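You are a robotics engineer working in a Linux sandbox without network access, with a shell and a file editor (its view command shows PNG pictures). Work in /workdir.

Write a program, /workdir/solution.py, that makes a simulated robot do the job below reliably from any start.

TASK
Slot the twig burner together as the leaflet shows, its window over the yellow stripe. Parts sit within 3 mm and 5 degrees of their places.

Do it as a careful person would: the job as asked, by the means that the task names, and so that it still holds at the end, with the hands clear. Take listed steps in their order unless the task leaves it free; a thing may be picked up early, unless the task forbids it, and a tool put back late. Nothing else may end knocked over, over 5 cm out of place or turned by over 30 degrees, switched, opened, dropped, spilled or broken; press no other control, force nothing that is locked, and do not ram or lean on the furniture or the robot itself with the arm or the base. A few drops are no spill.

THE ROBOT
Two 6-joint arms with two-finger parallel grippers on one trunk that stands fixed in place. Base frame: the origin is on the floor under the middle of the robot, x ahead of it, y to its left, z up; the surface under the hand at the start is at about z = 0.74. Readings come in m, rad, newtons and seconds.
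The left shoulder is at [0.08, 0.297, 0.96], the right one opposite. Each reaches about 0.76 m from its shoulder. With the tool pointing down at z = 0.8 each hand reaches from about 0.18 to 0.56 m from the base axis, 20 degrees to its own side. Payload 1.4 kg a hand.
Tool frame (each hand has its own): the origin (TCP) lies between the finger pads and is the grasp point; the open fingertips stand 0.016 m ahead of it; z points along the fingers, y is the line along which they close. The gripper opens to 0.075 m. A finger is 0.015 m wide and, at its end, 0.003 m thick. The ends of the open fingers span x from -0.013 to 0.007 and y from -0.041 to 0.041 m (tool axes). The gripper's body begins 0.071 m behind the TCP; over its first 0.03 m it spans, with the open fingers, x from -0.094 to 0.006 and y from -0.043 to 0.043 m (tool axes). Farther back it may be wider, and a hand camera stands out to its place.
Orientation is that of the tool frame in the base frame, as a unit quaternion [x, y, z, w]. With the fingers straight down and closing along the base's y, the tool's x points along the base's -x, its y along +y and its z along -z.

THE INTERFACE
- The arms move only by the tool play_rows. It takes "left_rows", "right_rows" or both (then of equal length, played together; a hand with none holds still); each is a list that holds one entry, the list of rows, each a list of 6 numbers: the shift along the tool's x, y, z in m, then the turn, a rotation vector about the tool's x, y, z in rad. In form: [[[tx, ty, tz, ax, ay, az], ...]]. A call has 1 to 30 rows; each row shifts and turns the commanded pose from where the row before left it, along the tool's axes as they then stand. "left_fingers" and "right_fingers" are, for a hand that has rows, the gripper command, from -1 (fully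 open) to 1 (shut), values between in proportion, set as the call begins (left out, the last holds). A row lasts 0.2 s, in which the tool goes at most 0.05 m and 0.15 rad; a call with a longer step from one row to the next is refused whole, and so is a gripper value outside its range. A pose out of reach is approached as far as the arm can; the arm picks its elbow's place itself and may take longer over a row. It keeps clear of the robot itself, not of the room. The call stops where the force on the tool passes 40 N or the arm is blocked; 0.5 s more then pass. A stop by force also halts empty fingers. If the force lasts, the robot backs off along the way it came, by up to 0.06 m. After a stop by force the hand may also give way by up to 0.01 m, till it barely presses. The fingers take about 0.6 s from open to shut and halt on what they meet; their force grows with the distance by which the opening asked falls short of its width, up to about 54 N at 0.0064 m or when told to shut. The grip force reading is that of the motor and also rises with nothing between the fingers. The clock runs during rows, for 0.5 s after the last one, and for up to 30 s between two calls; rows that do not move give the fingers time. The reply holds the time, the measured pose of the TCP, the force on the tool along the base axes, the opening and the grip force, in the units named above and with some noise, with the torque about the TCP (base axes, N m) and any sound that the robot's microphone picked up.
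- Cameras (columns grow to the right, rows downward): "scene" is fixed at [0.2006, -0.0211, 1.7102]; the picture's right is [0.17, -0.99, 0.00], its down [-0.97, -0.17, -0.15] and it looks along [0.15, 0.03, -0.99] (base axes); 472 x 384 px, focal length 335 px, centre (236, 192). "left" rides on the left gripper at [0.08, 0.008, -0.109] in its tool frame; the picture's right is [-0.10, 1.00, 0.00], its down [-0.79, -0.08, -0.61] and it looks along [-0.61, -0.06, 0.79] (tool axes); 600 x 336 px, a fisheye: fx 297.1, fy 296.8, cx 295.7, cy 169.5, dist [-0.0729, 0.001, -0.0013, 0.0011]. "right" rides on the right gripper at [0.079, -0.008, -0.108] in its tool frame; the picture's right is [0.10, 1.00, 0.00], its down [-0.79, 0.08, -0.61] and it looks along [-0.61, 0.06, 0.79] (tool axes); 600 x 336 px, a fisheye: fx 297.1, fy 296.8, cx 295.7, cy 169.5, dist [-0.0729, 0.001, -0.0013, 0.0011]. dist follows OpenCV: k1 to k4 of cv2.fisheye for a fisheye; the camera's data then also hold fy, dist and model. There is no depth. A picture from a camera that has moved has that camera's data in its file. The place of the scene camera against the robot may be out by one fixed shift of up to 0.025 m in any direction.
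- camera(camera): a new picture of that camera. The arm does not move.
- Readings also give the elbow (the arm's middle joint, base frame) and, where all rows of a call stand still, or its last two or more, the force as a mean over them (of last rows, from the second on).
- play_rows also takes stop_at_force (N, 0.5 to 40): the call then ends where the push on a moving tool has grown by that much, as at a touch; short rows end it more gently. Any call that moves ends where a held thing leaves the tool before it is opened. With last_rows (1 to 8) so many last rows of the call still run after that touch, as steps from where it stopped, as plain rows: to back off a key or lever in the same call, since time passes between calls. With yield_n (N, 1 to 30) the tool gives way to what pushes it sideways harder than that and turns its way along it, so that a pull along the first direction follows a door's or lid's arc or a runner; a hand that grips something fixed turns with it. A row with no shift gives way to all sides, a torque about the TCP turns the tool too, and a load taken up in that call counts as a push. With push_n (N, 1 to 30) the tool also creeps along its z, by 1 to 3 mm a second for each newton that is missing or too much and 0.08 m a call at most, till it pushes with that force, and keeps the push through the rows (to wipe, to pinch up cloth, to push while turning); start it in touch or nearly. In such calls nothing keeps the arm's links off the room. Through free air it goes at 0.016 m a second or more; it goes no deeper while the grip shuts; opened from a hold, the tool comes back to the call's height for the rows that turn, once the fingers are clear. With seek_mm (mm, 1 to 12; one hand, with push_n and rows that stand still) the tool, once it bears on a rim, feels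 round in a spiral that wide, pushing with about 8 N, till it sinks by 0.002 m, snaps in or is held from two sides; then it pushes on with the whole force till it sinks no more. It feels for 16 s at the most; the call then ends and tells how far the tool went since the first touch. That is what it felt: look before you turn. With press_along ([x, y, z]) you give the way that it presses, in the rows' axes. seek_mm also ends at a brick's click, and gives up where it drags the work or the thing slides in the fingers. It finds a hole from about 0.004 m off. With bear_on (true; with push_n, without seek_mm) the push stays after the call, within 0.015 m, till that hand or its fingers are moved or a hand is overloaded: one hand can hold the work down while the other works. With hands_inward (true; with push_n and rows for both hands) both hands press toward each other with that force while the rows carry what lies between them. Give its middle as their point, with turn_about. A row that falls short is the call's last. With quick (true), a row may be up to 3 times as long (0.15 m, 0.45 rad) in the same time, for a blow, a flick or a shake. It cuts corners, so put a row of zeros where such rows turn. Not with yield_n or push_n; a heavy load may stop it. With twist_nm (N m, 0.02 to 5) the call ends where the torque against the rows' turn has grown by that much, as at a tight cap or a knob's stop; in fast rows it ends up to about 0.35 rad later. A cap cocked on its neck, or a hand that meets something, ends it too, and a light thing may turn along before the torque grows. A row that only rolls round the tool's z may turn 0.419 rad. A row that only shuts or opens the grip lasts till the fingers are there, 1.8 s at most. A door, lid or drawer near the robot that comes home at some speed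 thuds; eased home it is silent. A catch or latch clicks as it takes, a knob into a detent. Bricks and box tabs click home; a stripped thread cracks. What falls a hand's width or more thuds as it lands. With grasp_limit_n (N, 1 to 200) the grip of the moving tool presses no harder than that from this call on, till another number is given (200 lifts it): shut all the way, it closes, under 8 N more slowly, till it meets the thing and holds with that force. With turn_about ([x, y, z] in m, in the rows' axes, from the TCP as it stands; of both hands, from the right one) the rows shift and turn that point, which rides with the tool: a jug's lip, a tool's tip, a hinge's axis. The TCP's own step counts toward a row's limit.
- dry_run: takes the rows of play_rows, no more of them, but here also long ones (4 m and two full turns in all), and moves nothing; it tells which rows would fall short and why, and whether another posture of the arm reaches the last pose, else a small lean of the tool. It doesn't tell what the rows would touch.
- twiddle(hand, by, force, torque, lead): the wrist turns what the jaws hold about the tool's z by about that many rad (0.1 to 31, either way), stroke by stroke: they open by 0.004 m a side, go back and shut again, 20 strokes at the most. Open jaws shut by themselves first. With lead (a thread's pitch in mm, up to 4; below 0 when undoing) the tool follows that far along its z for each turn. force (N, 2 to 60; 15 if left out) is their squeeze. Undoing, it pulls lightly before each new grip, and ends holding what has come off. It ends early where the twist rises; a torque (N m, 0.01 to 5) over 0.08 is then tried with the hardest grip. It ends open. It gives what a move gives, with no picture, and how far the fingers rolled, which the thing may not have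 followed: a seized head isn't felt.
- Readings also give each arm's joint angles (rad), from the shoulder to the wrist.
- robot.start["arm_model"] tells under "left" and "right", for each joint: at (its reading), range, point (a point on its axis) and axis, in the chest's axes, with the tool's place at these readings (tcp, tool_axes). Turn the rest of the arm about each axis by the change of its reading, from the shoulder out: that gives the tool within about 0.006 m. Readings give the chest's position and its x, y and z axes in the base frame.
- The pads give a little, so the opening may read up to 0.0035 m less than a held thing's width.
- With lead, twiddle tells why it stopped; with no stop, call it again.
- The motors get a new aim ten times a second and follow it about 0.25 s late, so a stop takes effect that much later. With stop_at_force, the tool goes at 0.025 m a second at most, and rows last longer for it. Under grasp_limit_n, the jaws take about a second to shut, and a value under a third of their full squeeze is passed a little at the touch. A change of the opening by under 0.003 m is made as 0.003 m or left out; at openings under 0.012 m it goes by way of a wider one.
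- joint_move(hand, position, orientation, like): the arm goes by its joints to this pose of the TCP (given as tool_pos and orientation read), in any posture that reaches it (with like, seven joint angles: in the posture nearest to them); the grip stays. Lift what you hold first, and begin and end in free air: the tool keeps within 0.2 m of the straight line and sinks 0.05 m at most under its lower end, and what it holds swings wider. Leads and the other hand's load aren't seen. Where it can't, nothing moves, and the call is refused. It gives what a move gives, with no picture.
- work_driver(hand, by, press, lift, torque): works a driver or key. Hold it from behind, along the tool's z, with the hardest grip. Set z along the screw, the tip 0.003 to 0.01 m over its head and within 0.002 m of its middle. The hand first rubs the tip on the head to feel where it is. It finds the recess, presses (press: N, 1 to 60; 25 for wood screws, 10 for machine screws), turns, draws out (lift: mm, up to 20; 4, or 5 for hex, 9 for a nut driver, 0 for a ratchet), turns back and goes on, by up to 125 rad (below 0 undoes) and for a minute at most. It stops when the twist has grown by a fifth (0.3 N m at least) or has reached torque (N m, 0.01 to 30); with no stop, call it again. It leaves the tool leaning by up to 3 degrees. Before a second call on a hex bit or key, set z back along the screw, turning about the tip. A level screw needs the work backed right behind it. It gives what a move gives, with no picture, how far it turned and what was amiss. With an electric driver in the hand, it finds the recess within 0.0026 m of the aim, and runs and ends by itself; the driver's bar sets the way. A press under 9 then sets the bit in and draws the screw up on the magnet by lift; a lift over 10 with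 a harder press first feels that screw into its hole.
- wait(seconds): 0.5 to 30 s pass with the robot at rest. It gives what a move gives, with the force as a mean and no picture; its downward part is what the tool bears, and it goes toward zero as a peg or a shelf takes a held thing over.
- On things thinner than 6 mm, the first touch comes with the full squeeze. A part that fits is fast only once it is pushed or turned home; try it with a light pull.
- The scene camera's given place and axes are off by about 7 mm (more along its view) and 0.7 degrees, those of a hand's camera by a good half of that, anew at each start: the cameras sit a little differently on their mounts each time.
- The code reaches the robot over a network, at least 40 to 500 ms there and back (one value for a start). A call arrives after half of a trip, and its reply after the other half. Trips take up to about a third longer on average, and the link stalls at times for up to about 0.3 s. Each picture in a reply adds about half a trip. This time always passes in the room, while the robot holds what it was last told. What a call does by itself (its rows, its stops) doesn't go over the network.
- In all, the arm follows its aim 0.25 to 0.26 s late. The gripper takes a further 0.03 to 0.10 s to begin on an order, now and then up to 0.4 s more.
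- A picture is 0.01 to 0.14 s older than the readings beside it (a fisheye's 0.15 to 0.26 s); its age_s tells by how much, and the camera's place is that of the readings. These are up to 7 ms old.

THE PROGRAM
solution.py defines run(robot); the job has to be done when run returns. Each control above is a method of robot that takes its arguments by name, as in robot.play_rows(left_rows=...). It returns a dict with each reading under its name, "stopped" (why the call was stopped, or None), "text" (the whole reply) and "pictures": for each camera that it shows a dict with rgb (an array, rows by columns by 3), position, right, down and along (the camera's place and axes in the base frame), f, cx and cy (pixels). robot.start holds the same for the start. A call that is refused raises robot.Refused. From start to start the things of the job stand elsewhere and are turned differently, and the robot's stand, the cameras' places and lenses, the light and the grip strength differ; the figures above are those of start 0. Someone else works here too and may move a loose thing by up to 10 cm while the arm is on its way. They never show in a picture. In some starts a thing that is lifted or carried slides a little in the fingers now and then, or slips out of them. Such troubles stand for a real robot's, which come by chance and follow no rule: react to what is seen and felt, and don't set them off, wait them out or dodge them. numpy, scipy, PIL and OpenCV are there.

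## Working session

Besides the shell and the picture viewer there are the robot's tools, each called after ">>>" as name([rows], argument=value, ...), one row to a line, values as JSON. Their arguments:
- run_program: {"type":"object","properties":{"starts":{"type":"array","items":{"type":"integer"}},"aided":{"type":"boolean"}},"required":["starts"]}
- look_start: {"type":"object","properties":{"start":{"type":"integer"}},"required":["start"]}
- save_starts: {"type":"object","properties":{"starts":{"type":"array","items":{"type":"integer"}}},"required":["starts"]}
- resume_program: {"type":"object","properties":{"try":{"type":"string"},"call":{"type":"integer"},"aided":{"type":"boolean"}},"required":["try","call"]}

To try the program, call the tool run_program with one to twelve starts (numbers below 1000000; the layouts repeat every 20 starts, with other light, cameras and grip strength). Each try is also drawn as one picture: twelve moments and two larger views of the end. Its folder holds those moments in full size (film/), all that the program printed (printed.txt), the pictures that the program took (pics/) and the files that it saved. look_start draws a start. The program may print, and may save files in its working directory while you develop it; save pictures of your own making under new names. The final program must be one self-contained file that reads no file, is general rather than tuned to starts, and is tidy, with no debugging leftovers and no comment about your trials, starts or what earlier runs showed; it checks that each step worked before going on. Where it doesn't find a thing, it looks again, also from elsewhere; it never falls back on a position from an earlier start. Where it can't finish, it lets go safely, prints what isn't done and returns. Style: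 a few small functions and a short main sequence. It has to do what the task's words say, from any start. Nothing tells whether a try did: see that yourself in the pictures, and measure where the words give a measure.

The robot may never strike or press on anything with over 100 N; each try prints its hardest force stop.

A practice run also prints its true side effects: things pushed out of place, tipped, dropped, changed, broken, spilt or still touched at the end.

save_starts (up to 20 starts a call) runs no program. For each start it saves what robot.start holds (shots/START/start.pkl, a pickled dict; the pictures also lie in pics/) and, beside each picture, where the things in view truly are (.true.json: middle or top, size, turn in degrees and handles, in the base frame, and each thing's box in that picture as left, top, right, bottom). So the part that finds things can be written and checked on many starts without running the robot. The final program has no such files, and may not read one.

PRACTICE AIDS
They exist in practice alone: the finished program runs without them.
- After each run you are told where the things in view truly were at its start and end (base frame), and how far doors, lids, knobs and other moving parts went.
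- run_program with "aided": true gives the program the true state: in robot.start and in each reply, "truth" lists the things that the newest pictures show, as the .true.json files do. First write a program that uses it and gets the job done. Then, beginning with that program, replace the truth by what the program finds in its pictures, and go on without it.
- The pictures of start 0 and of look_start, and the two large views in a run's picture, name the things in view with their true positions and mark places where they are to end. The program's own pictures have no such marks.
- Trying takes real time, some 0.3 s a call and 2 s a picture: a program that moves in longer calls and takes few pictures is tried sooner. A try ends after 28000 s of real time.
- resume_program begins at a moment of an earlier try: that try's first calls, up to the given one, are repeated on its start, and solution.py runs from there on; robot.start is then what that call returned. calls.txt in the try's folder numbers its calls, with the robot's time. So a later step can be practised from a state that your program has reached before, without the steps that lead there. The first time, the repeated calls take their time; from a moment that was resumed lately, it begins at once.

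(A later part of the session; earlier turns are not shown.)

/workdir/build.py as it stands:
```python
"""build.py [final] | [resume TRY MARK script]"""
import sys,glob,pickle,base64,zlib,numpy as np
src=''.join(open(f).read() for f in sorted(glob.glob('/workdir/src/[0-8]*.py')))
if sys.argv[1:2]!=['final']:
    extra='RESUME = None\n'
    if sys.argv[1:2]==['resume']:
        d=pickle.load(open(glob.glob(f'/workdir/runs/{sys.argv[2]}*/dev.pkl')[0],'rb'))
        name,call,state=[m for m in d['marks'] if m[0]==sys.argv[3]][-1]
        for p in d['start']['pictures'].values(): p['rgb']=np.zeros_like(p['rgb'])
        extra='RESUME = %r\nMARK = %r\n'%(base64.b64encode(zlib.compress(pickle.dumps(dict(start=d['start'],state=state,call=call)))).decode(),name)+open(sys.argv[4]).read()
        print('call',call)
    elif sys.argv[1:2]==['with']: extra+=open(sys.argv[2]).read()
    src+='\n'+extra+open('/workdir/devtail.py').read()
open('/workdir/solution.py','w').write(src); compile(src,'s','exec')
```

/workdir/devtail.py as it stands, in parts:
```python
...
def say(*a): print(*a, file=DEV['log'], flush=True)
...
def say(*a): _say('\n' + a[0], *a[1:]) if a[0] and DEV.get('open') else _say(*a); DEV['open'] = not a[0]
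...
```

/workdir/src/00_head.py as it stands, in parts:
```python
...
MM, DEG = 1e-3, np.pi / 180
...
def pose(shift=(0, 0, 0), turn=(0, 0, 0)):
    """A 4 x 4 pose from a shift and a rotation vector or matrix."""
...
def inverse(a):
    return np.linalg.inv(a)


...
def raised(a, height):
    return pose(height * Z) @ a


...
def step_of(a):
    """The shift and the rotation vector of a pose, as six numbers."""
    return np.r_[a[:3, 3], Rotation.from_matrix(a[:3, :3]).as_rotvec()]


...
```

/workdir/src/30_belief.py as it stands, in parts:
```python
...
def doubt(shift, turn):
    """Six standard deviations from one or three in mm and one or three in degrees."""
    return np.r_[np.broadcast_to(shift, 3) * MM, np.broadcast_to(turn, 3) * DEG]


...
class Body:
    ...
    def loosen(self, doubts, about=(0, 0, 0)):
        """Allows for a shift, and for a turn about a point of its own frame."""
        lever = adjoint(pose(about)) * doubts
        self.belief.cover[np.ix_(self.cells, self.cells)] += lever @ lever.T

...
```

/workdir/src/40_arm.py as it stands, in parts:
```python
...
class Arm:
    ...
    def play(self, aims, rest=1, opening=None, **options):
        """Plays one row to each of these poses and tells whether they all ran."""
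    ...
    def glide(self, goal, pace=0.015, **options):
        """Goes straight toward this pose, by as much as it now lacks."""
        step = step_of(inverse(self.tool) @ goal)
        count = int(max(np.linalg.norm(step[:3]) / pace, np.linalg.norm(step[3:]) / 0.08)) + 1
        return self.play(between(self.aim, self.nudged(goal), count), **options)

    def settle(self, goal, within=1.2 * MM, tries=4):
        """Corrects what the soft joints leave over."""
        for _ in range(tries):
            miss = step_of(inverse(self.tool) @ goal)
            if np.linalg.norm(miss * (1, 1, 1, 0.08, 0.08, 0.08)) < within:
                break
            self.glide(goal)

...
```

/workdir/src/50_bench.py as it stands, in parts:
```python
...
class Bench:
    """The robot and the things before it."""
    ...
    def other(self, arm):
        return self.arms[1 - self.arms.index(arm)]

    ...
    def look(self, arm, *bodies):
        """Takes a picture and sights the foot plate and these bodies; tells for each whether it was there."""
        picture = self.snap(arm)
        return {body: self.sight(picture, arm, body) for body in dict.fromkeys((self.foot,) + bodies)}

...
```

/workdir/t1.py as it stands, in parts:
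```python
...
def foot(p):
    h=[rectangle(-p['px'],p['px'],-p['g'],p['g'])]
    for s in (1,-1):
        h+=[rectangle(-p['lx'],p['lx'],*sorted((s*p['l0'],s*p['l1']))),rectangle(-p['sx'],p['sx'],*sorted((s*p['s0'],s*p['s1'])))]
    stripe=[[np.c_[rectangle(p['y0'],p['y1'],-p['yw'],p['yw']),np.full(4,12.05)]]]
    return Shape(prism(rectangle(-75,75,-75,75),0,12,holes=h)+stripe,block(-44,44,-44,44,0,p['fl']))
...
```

>>> run_program(starts=[4], aided=true)

```text
start 4: the program ran to its end; ended at 191 s after 143 calls; force stops 0; side effects: camp liner0 is still touched; picture: runs/008_start4/film.png
truly, at the start (base frame, m): side plate middle [0.446, 0.246, 0.808], turned 0.0 degrees; side plate middle [0.446, 0.21, 0.808], turned 0.0 degrees; plain plate middle [0.446, 0.174, 0.801], turned 0.0 degrees; window plate middle [0.446, 0.138, 0.801], turned 0.0 degrees; fire grate middle [0.416, -0.316, 0.752], turned -107.0 degrees; firebrick liner middle [0.424, -0.113, 0.803], turned -70.0 degrees; firebrick liner middle [0.442, -0.162, 0.803], turned -70.0 degrees; flue top middle [0.267, -0.144, 0.75], turned 152.0 degrees; lower pot bar middle [0.298, 0.229, 0.762], turned 2.0 degrees; upper pot bar middle [0.299, 0.189, 0.762], turned 2.0 degrees; liner comb middle [0.433, -0.137, 0.752], turned -70.0 degrees; burner foot plate middle [0.375, 0.025, 0.746], turned -90.0 degrees; leaflet middle [0.646, -0.034, 0.873], turned -96.0 degrees; bar comb middle [0.299, 0.209, 0.749], turned -88.0 degrees; plate comb middle [0.446, 0.192, 0.756], turned -90.0 degrees; blanket middle [0.419, -0.477, 0.763], its own corners [[0.283, -0.474, 0.741], [0.389, -0.522, 0.741], [0.487, -0.43, 0.745], [0.446, -0.562, 0.741]], 21% lying open
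truly, at the end (base frame, m): side plate middle [0.446, 0.246, 0.808], turned 0.0 degrees; side plate middle [0.446, 0.21, 0.808], turned 0.0 degrees; plain plate middle [0.446, 0.174, 0.801], turned 0.0 degrees; window plate middle [0.446, 0.138, 0.801], turned 0.0 degrees; fire grate middle [0.376, 0.025, 0.756], turned -90.0 degrees; firebrick liner middle [0.374, 0.061, 0.809], turned -90.0 degrees; firebrick liner middle [0.442, -0.162, 0.803], turned -70.0 degrees; flue top middle [0.267, -0.144, 0.75], turned 152.0 degrees; lower pot bar middle [0.298, 0.229, 0.762], turned 2.0 degrees; upper pot bar middle [0.299, 0.189, 0.762], turned 2.0 degrees; burner foot plate middle [0.375, 0.025, 0.746], turned -90.0 degrees; bar comb middle [0.299, 0.209, 0.749], turned -88.0 degrees; plate comb middle [0.446, 0.192, 0.756], turned -90.0 degrees; liner comb middle [0.433, -0.137, 0.752], turned -70.0 degrees; leaflet middle [0.646, -0.034, 0.873], turned -96.0 degrees
fire grate right (0, 15, np.float64(0.84), np.float64(0.049))
left liner right (0, 15, np.float64(0.46), np.float64(0.043))
Traceback (most recent call last):
  File "solution.py", line 1022, in run
    try: (RESUME_RUN if RESUME else _run)(spy)
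         ~~~~~~~~~~~~~~~~~~~~~~~~~~~~~~~~^^^^^
  File "solution.py", line 941, in run
    fit(bench, pick(bench, part), part)
    ~~~^^^^^^^^^^^^^^^^^^^^^^^^^^^^^^^^
  File "solution.py", line 922, in fit
    raise Trouble(f'the {part.name} does not go in')
<run_path>.Trouble: the left liner does not go in

calls 143 pics 43 cpu 8
```

```bash
cd /workdir && cat runs/008_start4/log.txt | grep -v '^$' | cut -c1-330; head -12 runs/008_start4/calls.txt | cut -c1-150; tail -3 runs/008_start4/calls.txt | cut -c1-150
```

```text
| fingers ok n106 q0.77 d7.6/0.2 | fingers ok n112 q0.75 d7.9/0.3 
look 0 l | foot plate ok n299 q0.78 d11.1/4.6 | fingers ok n106 q0.82 d0.0/0.0 | liner comb ok n56 q0.73 d15.5/2.3 | plate comb ok n246 q0.64 d9.3/0.6 | bar comb ok n26 q0.78 d5.2/0.2 | fire grate ok n61 q0.74 d7.4/1.4 | left liner ok n56 q0.79 d0.2/0.1 | right liner ok n35 q0.84 d0.1/0.1 | right side plate ok n131 q0.51 d1.3/0.
look 1 l | foot plate ok n285 q0.77 d2.4/0.2 | fingers ok n106 q0.78 d0.0/0.0 | liner comb ok n56 q0.84 d0.6/0.2 | plate comb ok n95 q0.67 d0.4/0.1 | fire grate ok n54 q0.77 d0.8/0.1 | left liner ok n30 q0.74 d0.0/0.0 | right side plate ok n80 q0.53 d0.3/0.1 | left side plate ok n105 q0.65 d0.2/0.1 | plain plate ok n94 q0.62 d0.
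look 2 r | foot plate ok n297 q0.78 d7.1/4.8 | fingers ok n112 q0.75 d0.0/0.0 | liner comb ok n92 q0.72 d0.4/0.2 | plate comb ok n155 q0.75 d0.2/0.1 | bar comb ok n46 q0.81 d0.1/0.1 | fire grate ok n267 q0.59 d3.2/0.4 | left liner ok n62 q0.83 d0.3/0.3 | right liner ok n89 q0.70 d0.4/0.3 | right side plate ok n92 q0.83 d0.8/0.1 
look 3 r | foot plate ok n298 q0.78 d5.7/0.6 | fingers ok n112 q0.71 d0.0/0.0 | liner comb ok n96 q0.72 d0.2/0.0 | plate comb ok n136 q0.67 d0.5/0.1 | bar comb ok n56 q0.81 d0.2/0.1 | left liner ok n76 q0.80 d0.1/0.0 | right liner ok n77 q0.83 d0.1/0.1 | right side plate ok n38 q0.83 d0.0/0.0 | left side plate ok n44 q0.78 d0.1/
== mark pick fire grate call 13
look 4 r | foot plate ok n45 q0.69 d7.6/0.8 | fire grate ok n257 q0.69 d0.7/0.2 
look 5 r | fire grate ok n268 q0.76 d3.5/0.5 
look 6 r | fire grate ok n224 q0.79 d0.9/0.1 
  > gripped off [  40.8 -340.2   -4.1] [ -0.   -0.  -17.3] sd [0.6 0.5 0.5] [0.1 0.1 0.2] F [ 0.2 -0.4  0.7] w 0.0515 lag [-0.1 -0.2  0.5] tcp in part [-2.4  0.4 25.3] call 26
look 7 r | fire grate ok n219 q0.78 d0.7/0.2 
  > lifted off [  28.3 -337.7   28.7] [ -0.3   1.2 -17.7] sd [1.2 0.8 1. ] [0.4 0.3 0.3] F [ 0.2 -0.5 -2.7] w 0.0515 lag [-6.8  0.  -6.2] tcp in part [-1.9 -0.1 25. ] call 28
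look 8 r | foot plate ok n157 q0.83 d1.3/0.2 | fire grate ok n219 q0.77 d0.0/0.0 
look 9 l | foot plate ok n243 q0.75 d1.5/0.2 | fire grate ok n175 q0.71 d0.2/0.0 
== mark fit fire grate call 32
look 10 r | foot plate ok n147 q0.82 d0.4/0.0 | fire grate ok n219 q0.76 d0.0/0.0 
look 11 l | foot plate ok n227 q0.76 d0.1/0.1 | fire grate ok n173 q0.69 d0.1/0.0 
  > hover off [-0.2 -0.  10.9] [ 0.  -0.   0.1] sd [0.2 0.1 0.2] [0.2 0.2 0.1] F [ 0.6 -0.1 -2.5] w 0.0515 lag [-2.4 -1.4 -3. ] tcp in part [-1.8 -0.1 25. ] call 36
look 12 r | foot plate ok n151 q0.83 d0.5/0.0 | fire grate ok n219 q0.77 d0.1/0.1 
look 13 l | foot plate ok n223 q0.78 d0.1/0.0 | fire grate ok n177 q0.71 d0.1/0.0 
  > down off [0.1 0.1 7.5] [ 0.1 -0.1  0.1] sd [0.2 0.2 0.2] [0.3 0.2 0.2] F [-2.  -1.2  3.5] w 0.0515 lag [-2.8 -1.8  7. ] tcp in part [-1.9 -0.1 25. ] call 39
look 14 r | foot plate ok n151 q0.81 d0.9/0.1 | fire grate ok n220 q0.77 d0.0/0.0 
look 15 l | foot plate ok n221 q0.77 d0.1/0.0 | fire grate ok n174 q0.71 d0.0/0.0 
  > hover off [ 0.1 -0.  11.2] [ 0.1 -0.1  0.1] sd [0.7 0.7 0.8] [0.2 0.2 0.2] F [ 0.2  0.2 -1.7] w 0.0515 lag [-3.1 -3.5 -5.2] tcp in part [-1.9 -0.1 25. ] call 52
look 16 r | foot plate ok n166 q0.81 d0.1/0.0 | fire grate ok n211 q0.78 d0.0/0.0 
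look 17 l | foot plate ok n229 q0.79 d0.1/0.0 | fire grate ok n158 q0.72 d0.0/0.0 
  > down off [-0.1  0.2  0. ] [-0.1  0.2 -0.1] sd [0.3 0.2 0.2] [0.3 0.2 0.2] F [-0.5 -0.3 -1.1] w 0.0515 lag [-3.6 -3.6 -2.5] tcp in part [-1.8 -0.1 25. ] call 55
look 18 l | foot plate ok n237 q0.78 d0.1/0.0 | fire grate ok n202 q0.72 d0.9/0.2 
look 19 r | foot plate ok n158 q0.80 d1.4/0.2 | fire grate ok n259 q0.75 d0.4/0.1 
  > left off [-0.5  0.1 -0.2] [-0.2  0.3 -0.3] sd [0.3 0.2 0.2] [0.3 0.2 0.2] F [ 0.3  0.3 -0.7] w 0.0636 lag [-1.4 -1.7 -3.1] tcp in part [-1.1  0.3 68.9] call 59
== mark pick left liner call 60
look 20 r | foot plate ok n203 q0.75 d0.5/0.1 | liner comb ok n16 q0.57 d0.1/0.0 | left liner ok n58 q0.83 d0.7/0.1 
look 21 r | foot plate ok n212 q0.81 d1.1/0.1 | liner comb ok n35 q0.79 d0.2/0.0 | left liner ok n49 q0.82 d0.0/0.0 
look 22 r | foot plate ok n213 q0.80 d0.8/0.1 | liner comb ok n68 q0.73 d0.2/0.0 | left liner ok n64 q0.78 d0.1/0.1 
  > gripped off [  49.4 -173.7    1.5] [ 0.2  0.  20.5] sd [0.3 0.2 0.3] [0.1 0.2 0.1] F [ 0.2 -0.1 -0. ] w 0.0126 lag [-0.6 -0.5 -2.6] tcp in part [ -1.3   1.2 104.3] call 76
look 23 r | foot plate ok n221 q0.80 d0.8/0.1 | left liner ok n61 q0.82 d3.1/0.9 
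  > lifted off [  44.6 -175.3   32.2] [-0.4  0.4 20.2] sd [1.2 0.4 0.7] [0.2 0.5 0.3] F [ 0.2 -0.5 -3.3] w 0.0126 lag [ -3.4  -3.  -10.6] tcp in part [ -2.4  -0.3 105.5] call 78
look 24 r | foot plate ok n112 q0.78 d0.9/0.1 | left liner ok n62 q0.81 d0.2/0.0 
look 25 l | foot plate ok n191 q0.73 d0.6/0.1 | left liner ok n83 q0.79 d3.0/0.5 | fire grate ok n36 q0.56 d0.0/0.0 
== mark fit left liner call 82
look 26 r | foot plate ok n117 q0.75 d0.3/0.0 | left liner ok n64 q0.81 d0.1/0.0 
look 27 l | foot plate ok n163 q0.78 d0.1/0.0 | left liner ok n83 q0.80 d0.4/0.0 
  > hover off [ 0.2 -0.1 11.2] [-0.2  0.  -0. ] sd [0.5 0.5 0.5] [0.1 0.2 0.2] F [ 0.  -0.6 -2.4] w 0.0126 lag [-2.9 -3.5 -5.9] tcp in part [ -1.3  -0.2 104.6] call 86
look 28 r | foot plate ok n126 q0.73 d0.4/0.0 | left liner ok n64 q0.82 d0.3/0.2 
look 29 l | foot plate ok n151 q0.77 d0.1/0.0 | left liner ok n70 q0.80 d0.3/0.1 
  > down off [1.4 1.6 7.3] [ 0.4 -0.2 -0.1] sd [0.4 0.3 0.3] [0.2 0.2 0.2] F [1.2 1.7 4.3] w 0.0126 lag [-2.5 -3.   4.5] tcp in part [ -1.3  -0.1 104.7] call 89
look 30 r | foot plate ok n118 q0.75 d0.3/0.0 | left liner ok n64 q0.81 d0.0/0.0 
look 31 l | foot plate ok n163 q0.76 d0.1/0.0 | left liner ok n82 q0.77 d0.1/0.0 
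  > hover off [-0.9 -0.9  7.8] [-0.3  0.2  0.1] sd [0.8 0.8 0.8] [0.2 0.2 0.2] F [ 0.6  1.2 -2.4] w 0.0126 lag [ -4.1  -3.  -10.7] tcp in part [ -1.3  -0.1 104.6] call 104
look 32 r | foot plate ok n122 q0.76 d0.2/0.0 | left liner ok n62 q0.82 d0.4/0.2 
look 33 l | foot plate ok n162 q0.76 d0.2/0.0 | left liner ok n68 q0.81 d0.4/0.2 
  > down off [-0.7 -0.4  7.2] [0.  0.1 0.1] sd [0.4 0.3 0.3] [0.2 0.2 0.2] F [0.4 0.6 2.8] w 0.0126 lag [-5.3 -3.6 -0.4] tcp in part [ -1.4  -0.1 104.7] call 107
look 34 r | foot plate ok n118 q0.76 d0.2/0.0 | left liner ok n64 q0.81 d0.0/0.0 
look 35 l | foot plate ok n167 q0.78 d0.2/0.0 | left liner ok n82 q0.81 d0.2/0.0 
  > hover off [-0.4 -0.5 10.4] [ 0.1  0.  -0.4] sd [0.8 0.8 0.8] [0.2 0.2 0.2] F [ 0.3 -0.9 -2.2] w 0.0126 lag [ -3.4  -6.  -11.5] tcp in part [ -1.3  -0.1 104.6] call 122
look 36 r | foot plate ok n124 q0.75 d0.3/0.0 | left liner ok n64 q0.82 d0.3/0.2 
look 37 l | foot plate ok n153 q0.77 d0.1/0.0 | left liner ok n76 q0.79 d0.1/0.1 
  > down off [2.5 2.7 7.8] [ 0.6 -0.4 -0.2] sd [0.4 0.3 0.3] [0.2 0.2 0.2] F [-0.5 -1.   0.7] w 0.0126 lag [-2.7 -4.7 -0.7] tcp in part [ -1.4  -0.1 104.8] call 125
look 38 r | foot plate ok n129 q0.75 d0.5/0.1 | left liner ok n64 q0.81 d0.0/0.0 
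look 39 l | foot plate ok n163 q0.78 d0.1/0.0 | left liner ok n82 q0.76 d0.2/0.0 
  > hover off [ 0.1 -0.2 10.1] [-0.  -0.1 -0.1] sd [0.8 0.8 0.7] [0.2 0.2 0.2] F [ 0.3  0.1 -3.2] w 0.0126 lag [-3.5 -3.1 -9.5] tcp in part [ -1.4  -0.1 104.7] call 140
look 40 r | foot plate ok n122 q0.76 d0.3/0.0 | left liner ok n64 q0.81 d0.3/0.1 
look 41 l | foot plate ok n164 q0.75 d0.1/0.0 | left liner ok n71 q0.81 d0.2/0.1 
  > down off [-0.2 -0.   7.5] [ 0.2 -0.2  0. ] sd [0.3 0.3 0.3] [0.2 0.2 0.2] F [0.8 0.9 2.8] w 0.0126 lag [-4.8 -3.8  0.8] tcp in part [ -1.5  -0.1 104.8] call 143
Traceback (most recent call last):
  File "solution.py", line 1022, in run
    try: (RESUME_RUN if RESUME else _run)(spy)
         ~~~~~~~~~~~~~~~~~~~~~~~~~~~~~~~~^^^^^
  File "solution.py", line 941, in run
    fit(bench, pick(bench, part), part)
    ~~~^^^^^^^^^^^^^^^^^^^^^^^^^^^^^^^^
  File "solution.py", line 922, in fit
    raise Trouble(f'the {part.name} does not go in')
<run_path>.Trouble: the left liner does not go in
1 1.9 s play_rows
2 5.0 s play_rows
3 5.3 s camera
4 8.1 s play_rows
5 8.6 s camera
6 11.6 s play_rows
7 11.9 s camera
8 15.3 s play_rows
9 18.0 s play_rows
10 18.3 s camera
11 21.4 s play_rows
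12 21.8 s camera
141 190.2 s play_rows
142 190.5 s camera
143 191.0 s camera
```

```bash
cd /workdir && cat > exp1.py <<'EOF'
def RESUME_RUN(robot):
    b = Bench(robot); arm = next(a for a in b.arms if a.held); part = arm.held; other = b.other(arm)
    H = HALF[part.name.split()[-1]]
    def goal(x=0, y=0, z=0, roll=0, pitch=0, yaw=0, err=np.eye(4)):
        piv = pose((-H[0] * MM * np.sign(pitch), 0, 0)) if pitch else np.eye(4)
        piv = piv @ pose((0, -H[1] * MM * np.sign(roll), 0))
        flip = pose(turn=part.seat[:3, :3])
        S = b.foot.pose @ part.seat @ inverse(flip)
        return S @ err @ pose(np.array([x, y, z]) * MM + part.entry * Z) @ piv @ pose(turn=np.array([roll, -pitch, yaw]) * DEG) @ inverse(piv) @ flip @ inverse(part.place)
    def off():
        e = step_of(inverse(b.foot.pose @ part.seat @ inverse(pose(turn=part.seat[:3, :3]))) @ part.pose @ inverse(pose(turn=part.seat[:3, :3]))); return np.r_[e[:3] / MM, e[3:] / DEG]
    def aims(G): return [arm.read @ inverse(arm.tool) @ g for g in G]
    F = lambda: arm.reply.get(arm.side + '_mean force', arm.reply[arm.side + '_contact_force'])[2]
    for kind in KINDS:
        wins = 0
        for n in range(TRIALS):
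            err = pose(np.r_[b.rng.normal(size=2) * .5 * MM, 0], b.rng.normal() * .3 * DEG * Z)
            g = lambda *a, **k: goal(*a, **k, err=err)
            arm.glide(g(z=8) if off()[2] > 6 else raised(arm.tool, .016), pace=.008)
            tr = []
            if n % 3 == 0: part.loosen(doubt(.3, .3), part.height * Z); b.look(arm, part); b.look(other, part)
            STRAT[kind](arm, g, aims, lambda: tr.append(np.r_[off()[:3], F()]))
            wins += off()[2] < 3
            say(kind, *tr, off()[3:], 'OK' if off()[2] < 3 else '--')
        print(kind, wins, 'of', TRIALS)
def land(arm, g, **k):
    arm.glide(g(z=5, **k)); arm.settle(g(z=3, **k), .8 * MM, 3); arm.glide(g(z=-2, **k), pace=.003)
def A(arm, g, aims, rec):
    land(arm, g); rec()
    arm.play(aims([g(r * np.cos(t), r * np.sin(t), -3) for r, t in zip(np.linspace(1, 6, 28), np.arange(28) * 1.1)] + [g(z=-8)])); rec()
def B(arm, g, aims, rec):
    k = dict(x=2.5, pitch=3); land(arm, g, **k); rec()
    arm.play(aims([g(y=y, z=-4, **k) for y in (0, 1.5, 3, 0, -3, -4, 0, 4, 5, 0, -5, -6, 0, 6, 0)])); rec()
    arm.play(aims([g(x=x, y=y, z=z, pitch=p) for x, y, z, p in ((-1, 2, -7, 3), (-4, -2, -7, 3), (-6, 2, -7, 2), (-6, -2, -8, 1), (-4, 2, -9, 0), (-2, -2, -10, 0), (0, 0, -10, 0))])); rec()
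def C(arm, g, aims, rec):
    k = dict(x=2.5, y=2.5, pitch=2.5, roll=4); land(arm, g, **k); rec()
    arm.play(aims([g(x=2.5, y=y, z=-4, pitch=2.5, roll=4) for y in (2, 0, -2, -4, -6)])); rec()
    arm.play(aims([g(x=x, y=y, z=z, pitch=p, roll=r) for x, y, z, p, r in ((-1, -5, -6, 2.5, 3), (-4, -5, -6, 2.5, 2), (-6, -5, -7, 2, 1), (-6, -4, -8, 1, 0), (-4, -3, -9, 0, 0), (-2, -1, -10, 0, 0), (0, 0, -10, 0, 0))])); rec()
def D(arm, g, aims, rec):
    land(arm, g); rec()
    arm.play([], rest=3, push_n=6, seek_mm=4, press_along=(arm.tool[:3, :3].T @ -Z).tolist()); arm.aim = arm.read; rec()
STRAT = dict(A=A, B=B, C=C, D=D); KINDS = 'ABCD'; TRIALS = 8
HALF = dict(liner=(41, 6.5), grate=(41, 26), plate=(25, 1.5))
EOF
python3 build.py resume 008 'fit left liner' exp1.py
```

```text
call 82
```

>>> resume_program(try="008_start4", call=82)

```text
start 4: the program ran to its end; ended at 666 s after 263 calls; force stops 0; side effects: camp liner0 is still touched; picture: runs/009_start4/film.png
truly, at the start (base frame, m): side plate middle [0.446, 0.246, 0.808], turned 0.0 degrees; side plate middle [0.446, 0.21, 0.808], turned 0.0 degrees; plain plate middle [0.446, 0.174, 0.801], turned 0.0 degrees; window plate middle [0.446, 0.138, 0.801], turned 0.0 degrees; fire grate middle [0.416, -0.316, 0.752], turned -107.0 degrees; firebrick liner middle [0.424, -0.113, 0.803], turned -70.0 degrees; firebrick liner middle [0.442, -0.162, 0.803], turned -70.0 degrees; flue top middle [0.267, -0.144, 0.75], turned 152.0 degrees; lower pot bar middle [0.298, 0.229, 0.762], turned 2.0 degrees; upper pot bar middle [0.299, 0.189, 0.762], turned 2.0 degrees; liner comb middle [0.433, -0.137, 0.752], turned -70.0 degrees; burner foot plate middle [0.375, 0.025, 0.746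], turned -90.0 degrees; leaflet middle [0.646, -0.034, 0.873], turned -96.0 degrees; bar comb middle [0.299, 0.209, 0.749], turned -88.0 degrees; plate comb middle [0.446, 0.192, 0.756], turned -90.0 degrees; blanket middle [0.419, -0.477, 0.763], its own corners [[0.283, -0.474, 0.741], [0.389, -0.522, 0.741], [0.487, -0.43, 0.745], [0.446, -0.562, 0.741]], 21% lying open
truly, at the end (base frame, m): side plate middle [0.446, 0.246, 0.808], turned 0.0 degrees; side plate middle [0.446, 0.21, 0.808], turned 0.0 degrees; plain plate middle [0.446, 0.174, 0.801], turned 0.0 degrees; window plate middle [0.446, 0.138, 0.801], turned 0.0 degrees; fire grate middle [0.376, 0.025, 0.756], turned -90.0 degrees; firebrick liner middle [0.375, 0.063, 0.81], turned -90.0 degrees; firebrick liner middle [0.442, -0.162, 0.803], turned -70.0 degrees; flue top middle [0.267, -0.144, 0.75], turned 152.0 degrees; lower pot bar middle [0.298, 0.229, 0.762], turned 2.0 degrees; upper pot bar middle [0.299, 0.189, 0.762], turned 2.0 degrees; burner foot plate middle [0.375, 0.025, 0.746], turned -90.0 degrees; bar comb middle [0.299, 0.209, 0.749], turned -88.0 degrees; plate comb middle [0.446, 0.192, 0.756], turned -90.0 degrees; liner comb middle [0.433, -0.137, 0.752], turned -70.0 degrees; leaflet middle [0.646, -0.034, 0.873], turned -96.0 degrees
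A 2 of 8
B 0 of 8
C 0 of 8
D 0 of 8
calls 345 pics 24 cpu 4
```

```bash
cd /workdir && grep -E '^[A-D] |!' runs/009_start4/log.txt | cut -c1-260; grep look runs/009_start4/log.txt | tail -4
```

```text
A [ 1.4  2.4  9.5 -2.2] [-0.3  1.8  6.4  0.7] [ 0.5 -0.2  0.1] --
A [ 1.8  0.3  8.7 -1.8] [ 1.3 -2.  -0.7 -1.4] [-0.2 -0.2 -0.2] OK
A [-0.1  0.1  9.  -2.3] [-1.8  0.4  6.5  3.2] [ 0.2 -0.   0.1] --
A [-0.3 -0.7  7.5 -2.9] [-0.2 -0.4  6.8  1.7] [-0.1 -0.2  0.2] --
A [-0.4  1.8 12.1 -3. ] [-1.9  0.9  6.4  1.7] [ 0.3 -0.1 -0.3] --
A [ 1.9  0.4 12.  -2.2] [ 1.4 -2.1 -0.9  0.1] [-0.1 -0.1 -0. ] OK
A [ 0.9  2.5 11.1 -2.2] [0.3 0.7 6.5 2.2] [ 0.  -0.3 -0.8] --
A [ 2.3  1.1 11.  -2.1] [ 1.5 -0.5  7.1  0.9] [ 0.2 -0.2 -0.5] --
B [ 3.2  1.1  9.7 -1.4] [2.1 1.3 9.3 1.4] [1.6 1.7 7.3 1.7] [-0.  -0.7  0. ] --
B [ 2.5  2.8 11.4 -3.1] [1.1 3.7 9.  1.6] [0.8 3.6 6.8 2.3] [ 0.1 -0.5 -0.8] --
B [ 3.5  0.1 11.2 -2.1] [ 2.3 -1.   5.5  1.7] [1.  0.2 5.8 2. ] [-0.8 -0.8  0.4] --
B [ 3.5  2.2 13.1 -3. ] [1.5 1.7 9.4 2.1] [2.  1.6 7.2 2.2] [-0.2 -0.5  0.2] --
B [ 3.3  2.  12.2 -1.7] [2.5 1.9 8.9 2.1] [1.4 2.1 6.8 1.3] [ 0.  -0.5 -0.2] --
B [ 2.9  1.6 13.9 -2.3] [0.5 1.6 9.  2.4] [0.8 0.5 6.6 1.5] [-0.2 -0.3 -0.2] --
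B [ 2.2  1.2 11.3 -3.2] [0.9 2.  9.  1.9] [0.9 1.5 7.  2.6] [-0.2 -0.5 -0.5] --
B [ 3.1  1.5 10.  -1.5] [2.  1.8 9.2 3. ] [2.2 1.5 7.1 2.1] [ 0.1 -0.7 -0.2] --
C [ 1.9  4.3 11.8 -2.7] [1.1 2.6 8.3 0.9] [2.3 2.4 7.6 2.1] [ 0.5 -0.6 -0. ] --
C [ 1.7  2.8  9.2 -2.1] [1.9 1.7 8.5 1.8] [3.  1.1 7.3 1.9] [ 0.1 -0.5 -0.6] --
C [ 3.3  4.5 12.3 -2.9] [2.4 2.3 8.3 2.2] [3.6 2.3 7.4 2.2] [ 0.3 -0.8 -0. ] --
C [ 3.5  2.7  9.3 -1.2] [2.9 2.1 8.4 0.1] [4.  2.1 7.8 1.5] [ 0.3 -1.2 -0.4] --
C [ 4.8  3.6 13.3 -1.5] [3.5 1.9 8.7 1.6] [4.4 1.7 7.6 2.1] [ 0.3 -1.1 -0.3] --
C [ 4.   1.8 10.4 -2.2] [2.5 1.1 8.7 0.8] [4.  0.1 7.4 2.6] [ 0.1 -1.  -0.7] --
C [ 1.9  4.1 11.9 -2.8] [0.8 2.7 8.2 2.2] [1.6 2.5 7.2 1.9] [ 0.1 -0.7 -0.6] --
C [ 2.5  3.6 11.  -2.2] [2.  1.8 8.  1.4] [2.9 1.9 7.7 3.7] [ 0.1 -0.9 -0.5] --
  ! 292 play_rows None the right tool went since the first touch: [-0.0006, -0.0015, 0.0004]
D [-1.8 -0.3  8.1 -0.2] [-2.5  0.1  6.5  4.5] [ 1.  -0.1 -0.2] --
  ! 299 play_rows None the right tool went since the first touch: [-0.0006, -0.0011, 0.0009]
D [-1.  -0.6  8.1 -2. ] [-0.5  4.5  7.7  4.4] [ 2.8 -1.8  0.5] --
  ! 306 play_rows None the right tool went since the first touch: [-0.0006, -0.0024, 0.0003]
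D [-1.6 -2.9  8.3  0. ] [-0.8  0.3  7.5  4.5] [ 2.  -1.2  1. ] --
  ! 315 play_rows None the right tool went since the first touch: [0.0001, -0.0004, 0.0007]
D [-1.8  0.4  7.8 -1. ] [-1.9  4.3  7.3  4.4] [ 1.8 -0.6  0.1] --
  ! 322 play_rows None the right tool went since the first touch: [-0.0002, -0.0006, 0.0002]
D [-2.4 -1.6  7.5 -1.7] [-2.2 -0.4  6.5  4.4] [ 0.5 -0.1 -0.8] --
  ! 329 play_rows None the right tool went since the first touch: [-0.0005, -0.0023, 0.0004]
D [-1.2 -1.2  7.6 -2.4] [-1.9  1.   7.1  4.5] [ 1.4 -0.5 -0.1] --
  ! 338 play_rows None the right tool went since the first touch: [-0.0004, -0.0024, 0.0003]
D [-0.6 -0.9  7.6 -1.7] [-2.6  1.   6.6  4.5] [ 1.3 -0.3  0.4] --
  ! 345 play_rows None the right tool went since the first touch: [0.0001, -0.001, 0.0009]
D [-1.3 -0.4  7.5  0.1] [-0.3  5.9  7.5  4.5] [ 3.3 -1.7 -0. ] --
look 20 r | foot plate ok n117 q0.73 d0.4/0.0 | left liner ok n64 q0.80 d0.1/0.1 
look 21 l | foot plate ok n165 q0.76 d0.1/0.0 | left liner ok n82 q0.78 d0.1/0.1 
look 22 r | foot plate ok n118 q0.74 d0.7/0.1 | left liner ok n64 q0.79 d0.1/0.1 
look 23 l | foot plate ok n164 q0.77 d0.1/0.0 | left liner ok n74 q0.79 d0.6/0.1 
```

```bash
cd /workdir && ls && wc -l src/*.py && cat src/00_head.py src/10_shape.py src/15_parts.py
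```

```text
build.py
cal.pkl
dev.py
devtail.py
exp1.py
exp_motion.py
footfits.pkl
geo0.py
lib0.py
pics
runs
shots
show.py
solution.py
src
start0
t1.py
t10.py
t11.py
t12.py
t13.py
t2.py
t3.py
t4.py
t5.py
t6.py
t7.py
t8.py
t9.py
view
zoom.py
   70 src/00_head.py
   71 src/10_shape.py
   58 src/15_parts.py
  112 src/20_picture.py
   87 src/30_belief.py
   55 src/35_part.py
  187 src/40_arm.py
   78 src/50_bench.py
  129 src/60_plan.py
   94 src/70_job.py
  941 total
import cv2
import numpy as np
from scipy.linalg import block_diag
from scipy.ndimage import gaussian_filter1d
from scipy.sparse.csgraph import dijkstra
from scipy.spatial.transform import Rotation

MM, DEG = 1e-3, np.pi / 180
X, Y, Z = np.eye(3)
TABLE = 0.74
DOWN = np.diag([-1., 1, -1, 1])


class Trouble(Exception):
    """A step that could not be done."""


# ---------------------------------------------------------------- poses

def pose(shift=(0, 0, 0), turn=(0, 0, 0)):
    """A 4 x 4 pose from a shift and a rotation vector or matrix."""
    turn = np.asarray(turn, float)
    result = np.eye(4)
    result[:3, :3] = turn if turn.ndim == 2 else cv2.Rodrigues(turn)[0]
    result[:3, 3] = shift
    return result


def inverse(a):
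    return np.linalg.inv(a)


def carry(a, points):
    """Points that are given in the frame `a`, in the frame that `a` is given in."""
    return points @ a[:3, :3].T + a[:3, 3]


def raised(a, height):
    return pose(height * Z) @ a


def pointing(point, yaw, pitch):
    """A tool pose with the fingers down, pitched forward and then turned about the vertical (degrees)."""
    return pose(point, yaw * DEG * Z) @ pose(turn=-pitch * DEG * Y) @ DOWN


def step_of(a):
    """The shift and the rotation vector of a pose, as six numbers."""
    return np.r_[a[:3, 3], Rotation.from_matrix(a[:3, :3]).as_rotvec()]


def stepped(a, step):
    return a @ pose(step[:3], step[3:])


def adjoint(a):
    """Takes a small step in the frame `a` to the same motion in the frame that `a` is given in."""
    turn = a[:3, :3]
    return np.block([[turn, np.cross(a[:3, 3], turn.T).T], [np.zeros((3, 3)), turn]])


def between(a, b, count):
    """So many even steps on the straight way from one pose to another."""
    step = step_of(inverse(a) @ b)
    return [stepped(a, step * (k + 1) / count) for k in range(count)]


def unit(v):
    return v / (np.linalg.norm(v, axis=-1, keepdims=True) + 1e-12)


# ---------------------------------------------------------------- shapes (mm)

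def rectangle(u0, u1, v0, v1):
    return [(u0, v0), (u1, v0), (u1, v1), (u0, v1)]


def mirrored(half):
    """A symmetric outline from its right half, given from the bottom up."""
    return list(half) + [(-u, v) for u, v in half[::-1]]


def prism(outline, low, high, axes='xyz', holes=()):
    """The faces of an outline with holes that is drawn out along the last of the axes."""
    basis = np.array([np.eye(3)['xyz'.index(a)] for a in axes])
    loops = [np.array(outline, float)] + [np.array(hole[::-1], float) for hole in holes]
    below, above = ([np.c_[loop, np.full(len(loop), w)] @ basis for loop in loops] for w in (low, high))
    faces = [above, [loop[::-1] for loop in below]]
    for a, b in zip(below, above):
        faces += [[np.array([a[i - 1], a[i], b[i], b[i - 1]])] for i in range(len(a))]
    return faces if np.linalg.det(basis) > 0 else [[loop[::-1] for loop in face] for face in faces]


def block(x0, x1, y0, y1, z0, z1):
    return prism(rectangle(x0, x1, y0, y1), z0, z1)


class Shape:
    """Flat faces, which hide what lies behind them, and short pieces of their edges, which are looked for."""

    def __init__(self, faces, plain=(), piece=7):
        loops = [(i, loop * MM) for i, face in enumerate(list(faces) + list(plain)) for loop in face]
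        self.a = np.vstack([loop for _, loop in loops])
        self.b = np.vstack([np.roll(loop, -1, 0) for _, loop in loops])
        self.face = np.concatenate([np.full(len(loop), i) for i, loop in loops])
        self.first = np.flatnonzero(np.diff(self.face, prepend=-1))
        self.normal = unit(np.add.reduceat(np.cross(self.a, self.b), self.first))
        self.middle, self.half = (self.a.max(0) + self.a.min(0)) / 2, np.ptp(self.a, axis=0) / 2
        self.radius = np.linalg.norm(self.a - self.middle, axis=1).max()
        gap = np.abs(self.a[:, None] - self.b).sum(2) + np.abs(self.b[:, None] - self.a).sum(2)
        self.beside = np.where(gap.min(1) < 1e-7, self.face[gap.argmin(1)], -1)
        length = np.linalg.norm(self.b - self.a, axis=1) / MM
        flat = (np.sum(self.normal[self.face] * self.normal[self.beside], 1) > 0.97) & (self.beside >= 0)
        wanted = (self.face < len(faces)) & (self.face > self.beside) & (length > 1.5) & ~flat
        count = np.where(wanted, np.ceil(length / piece), 0).astype(int)
        self.edge = np.repeat(np.arange(len(count)), count)
        self.share = np.concatenate([(np.arange(n) + 0.5) / max(n, 1) for n in count])
        along = (self.b - self.a)[self.edge]
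        self.point = self.a[self.edge] + along * self.share[:, None]
        self.reach = along / count[self.edge, None] / 2

    def hides(self, eye, points):
        """Which of the points lie behind this shape, seen from the eye (all in its own frame)."""
        hidden = np.zeros(len(points), bool)
        rays = points - eye
        near = np.linalg.norm(np.cross(unit(rays), self.middle - eye), axis=1) < self.radius
        height = np.sum((eye - self.a[self.first]) * self.normal, 1)
        front = height > 0
        if not near.any() or not front.any():
            return hidden
        rays, use = rays[near], front[self.face]
        depth = -height[front] / np.minimum(rays @ self.normal[front].T, -1e-12)
        ahead = depth < 1 - 0.4 * MM / np.linalg.norm(rays, axis=1, keepdims=True)
        a, b = self.a[use] - eye, self.b[use] - eye
        across = np.cross(rays, (0.31, 0.52, 0.79))
        above_a, above_b = across @ a.T > 0, across @ b.T > 0
        crossing = (above_a != above_b) & ((rays @ np.cross(a, b).T > 0) == above_a)
        starts = np.flatnonzero(np.diff(self.face[use], prepend=-1))
        hidden[near] = (np.logical_xor.reduceat(crossing, starts, axis=1) & ahead).any(1)
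        return hidden

def sheet(half, holes=()):
    return Shape(prism(mirrored(half), -1.5, 1.5, 'xzy', holes), piece=6)


def foot_shape():
    holes = [rectangle(-41.6, 41.6, *y) for y in ((-43.2, -29.2), (-26.5, 26.5), (29.2, 43.2))]
    holes += [rectangle(-25.7, 25.7, y - 2, y + 2) for y in (-48.05, 48.05)]
    stripe = [np.c_[rectangle(-70.85, -60.85, -30, 30), np.full(4, 12.05)]]
    return Shape(prism(rectangle(-75, 75, -75, 75), 0, 12, holes=holes) + [stripe], block(-44, 44, -52, 52, 0, 4))


def grate_shape():
    gaps = [rectangle(x - 3.5, x + 3.5, -22.3, 22.3) for x in (np.arange(6) - 2.5) * 12.7]
    top = prism(rectangle(-41, 41, -26, 26), 18, 24, holes=gaps)
    rails = prism(mirrored([(22.3, 18), (22.3, 0), (26, 0), (26, 24)]), -41, 41, 'yzx')
    return Shape(top[:2] + top[6:] + [face for face in rails if face[0][:, 2].min() < 18], piece=6)


def flue_shape():
    holes = [rectangle(-31, 31, -24.7, 24.7)] + [rectangle(-19, 19, y - 2.5, y + 2.5) for y in (-48, 48)]
    faces = prism(rectangle(-58, 58, -58, 58), 0, 3, holes=holes)
    for half, (low, high), axes in ((33.9, (24.7, 27.7), 'xzy'), (24.7, (31, 33.9), 'yzx')):
        wall = mirrored([(half, 3), (half, 20), (4, 20), (2, 16), (2, 12)])
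        faces += prism(wall, low, high, axes) + prism(wall, -high, -low, axes)
    return Shape(faces, piece=6)


def comb_shape(length, width, height, slots, gap):
    outline = [(-width / 2, 0), (width / 2, 0), (width / 2, height)]
    for y in sorted(slots, reverse=True):
        outline += [(y + gap / 2, height), (y + gap / 2, 6), (y - gap / 2, 6), (y - gap / 2, height)]
    return Shape(prism(outline + [(-width / 2, height)], -length / 2, length / 2, 'yzx'))


def hand_shape(opening):
    """The two fingers, whose edges are looked for, and the rest of the hand, which only hides things."""
    def ring(side, z, near, far):
        inner = opening / 2 + 0.2 - 0.052 * z
        return np.array([(7.35, inner, z), (7.35, opening / 2 + near, z), (0.922 * z - 17.2, opening / 2 + far, z),
                         (0.922 * z - 17.2, inner, z)]) * (1, side, 1)

    fingers, rest = [], block(-94, 8, -50, 50, -101, -66) + block(-78, -10, -34, 34, -270, -101)
    for side in (1, -1):
        rings = [ring(side, 13.9, 2.95, 2), ring(side, -12.6, 7.5, 3.5), ring(side, -50, 22.8, 8)]
        loops = [rings[0]] + [np.array([a[i], a[i - 1], b[i - 1], b[i]]) for a, b in zip(rings, rings[1:]) for i in range(4)]
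        fingers += [[loop[::side]] for loop in loops]
        rest += block(-90, 8, *sorted((side * (opening / 2 + 2), side * (opening / 2 + 24))), -66, -50)
    return Shape(fingers, rest + block(-20, 12, -65, 65, -80, -64) + block(68, 94, -20, 20, -135, -114), piece=4)


SIDE_PLATE = [(23, 0), (25, 2), (25, 7.5), (62, 7.5), (62, 117.4), (51.9, 117.4), (49.9, 111.5), (49.9, 62.5),
              (46.1, 62.5), (46.1, 111.5), (44.1, 117.4), (18, 117.4), (18, 120), (16.5, 124)]
END_PLATE = [(44.1, 0), (46.1, 6), (46.1, 55.7), (49.9, 55.7), (49.9, 6), (51.9, 0), (62, 0), (62, 110)]
WINDOW = mirrored([(22, 20), (22, 51.6), (11.3, 62.3)])
LOWER_BAR = [(28, 0), (30, 5), (44, 5), (56, 16), (56, 33), (3.9, 33), (2, 28), (2, 17)]
UPPER_BAR = [(2, 17.5), (2, 5), (3.9, 0), (22, 0), (24, 5), (44, 5), (56, 16), (56, 33)]
```

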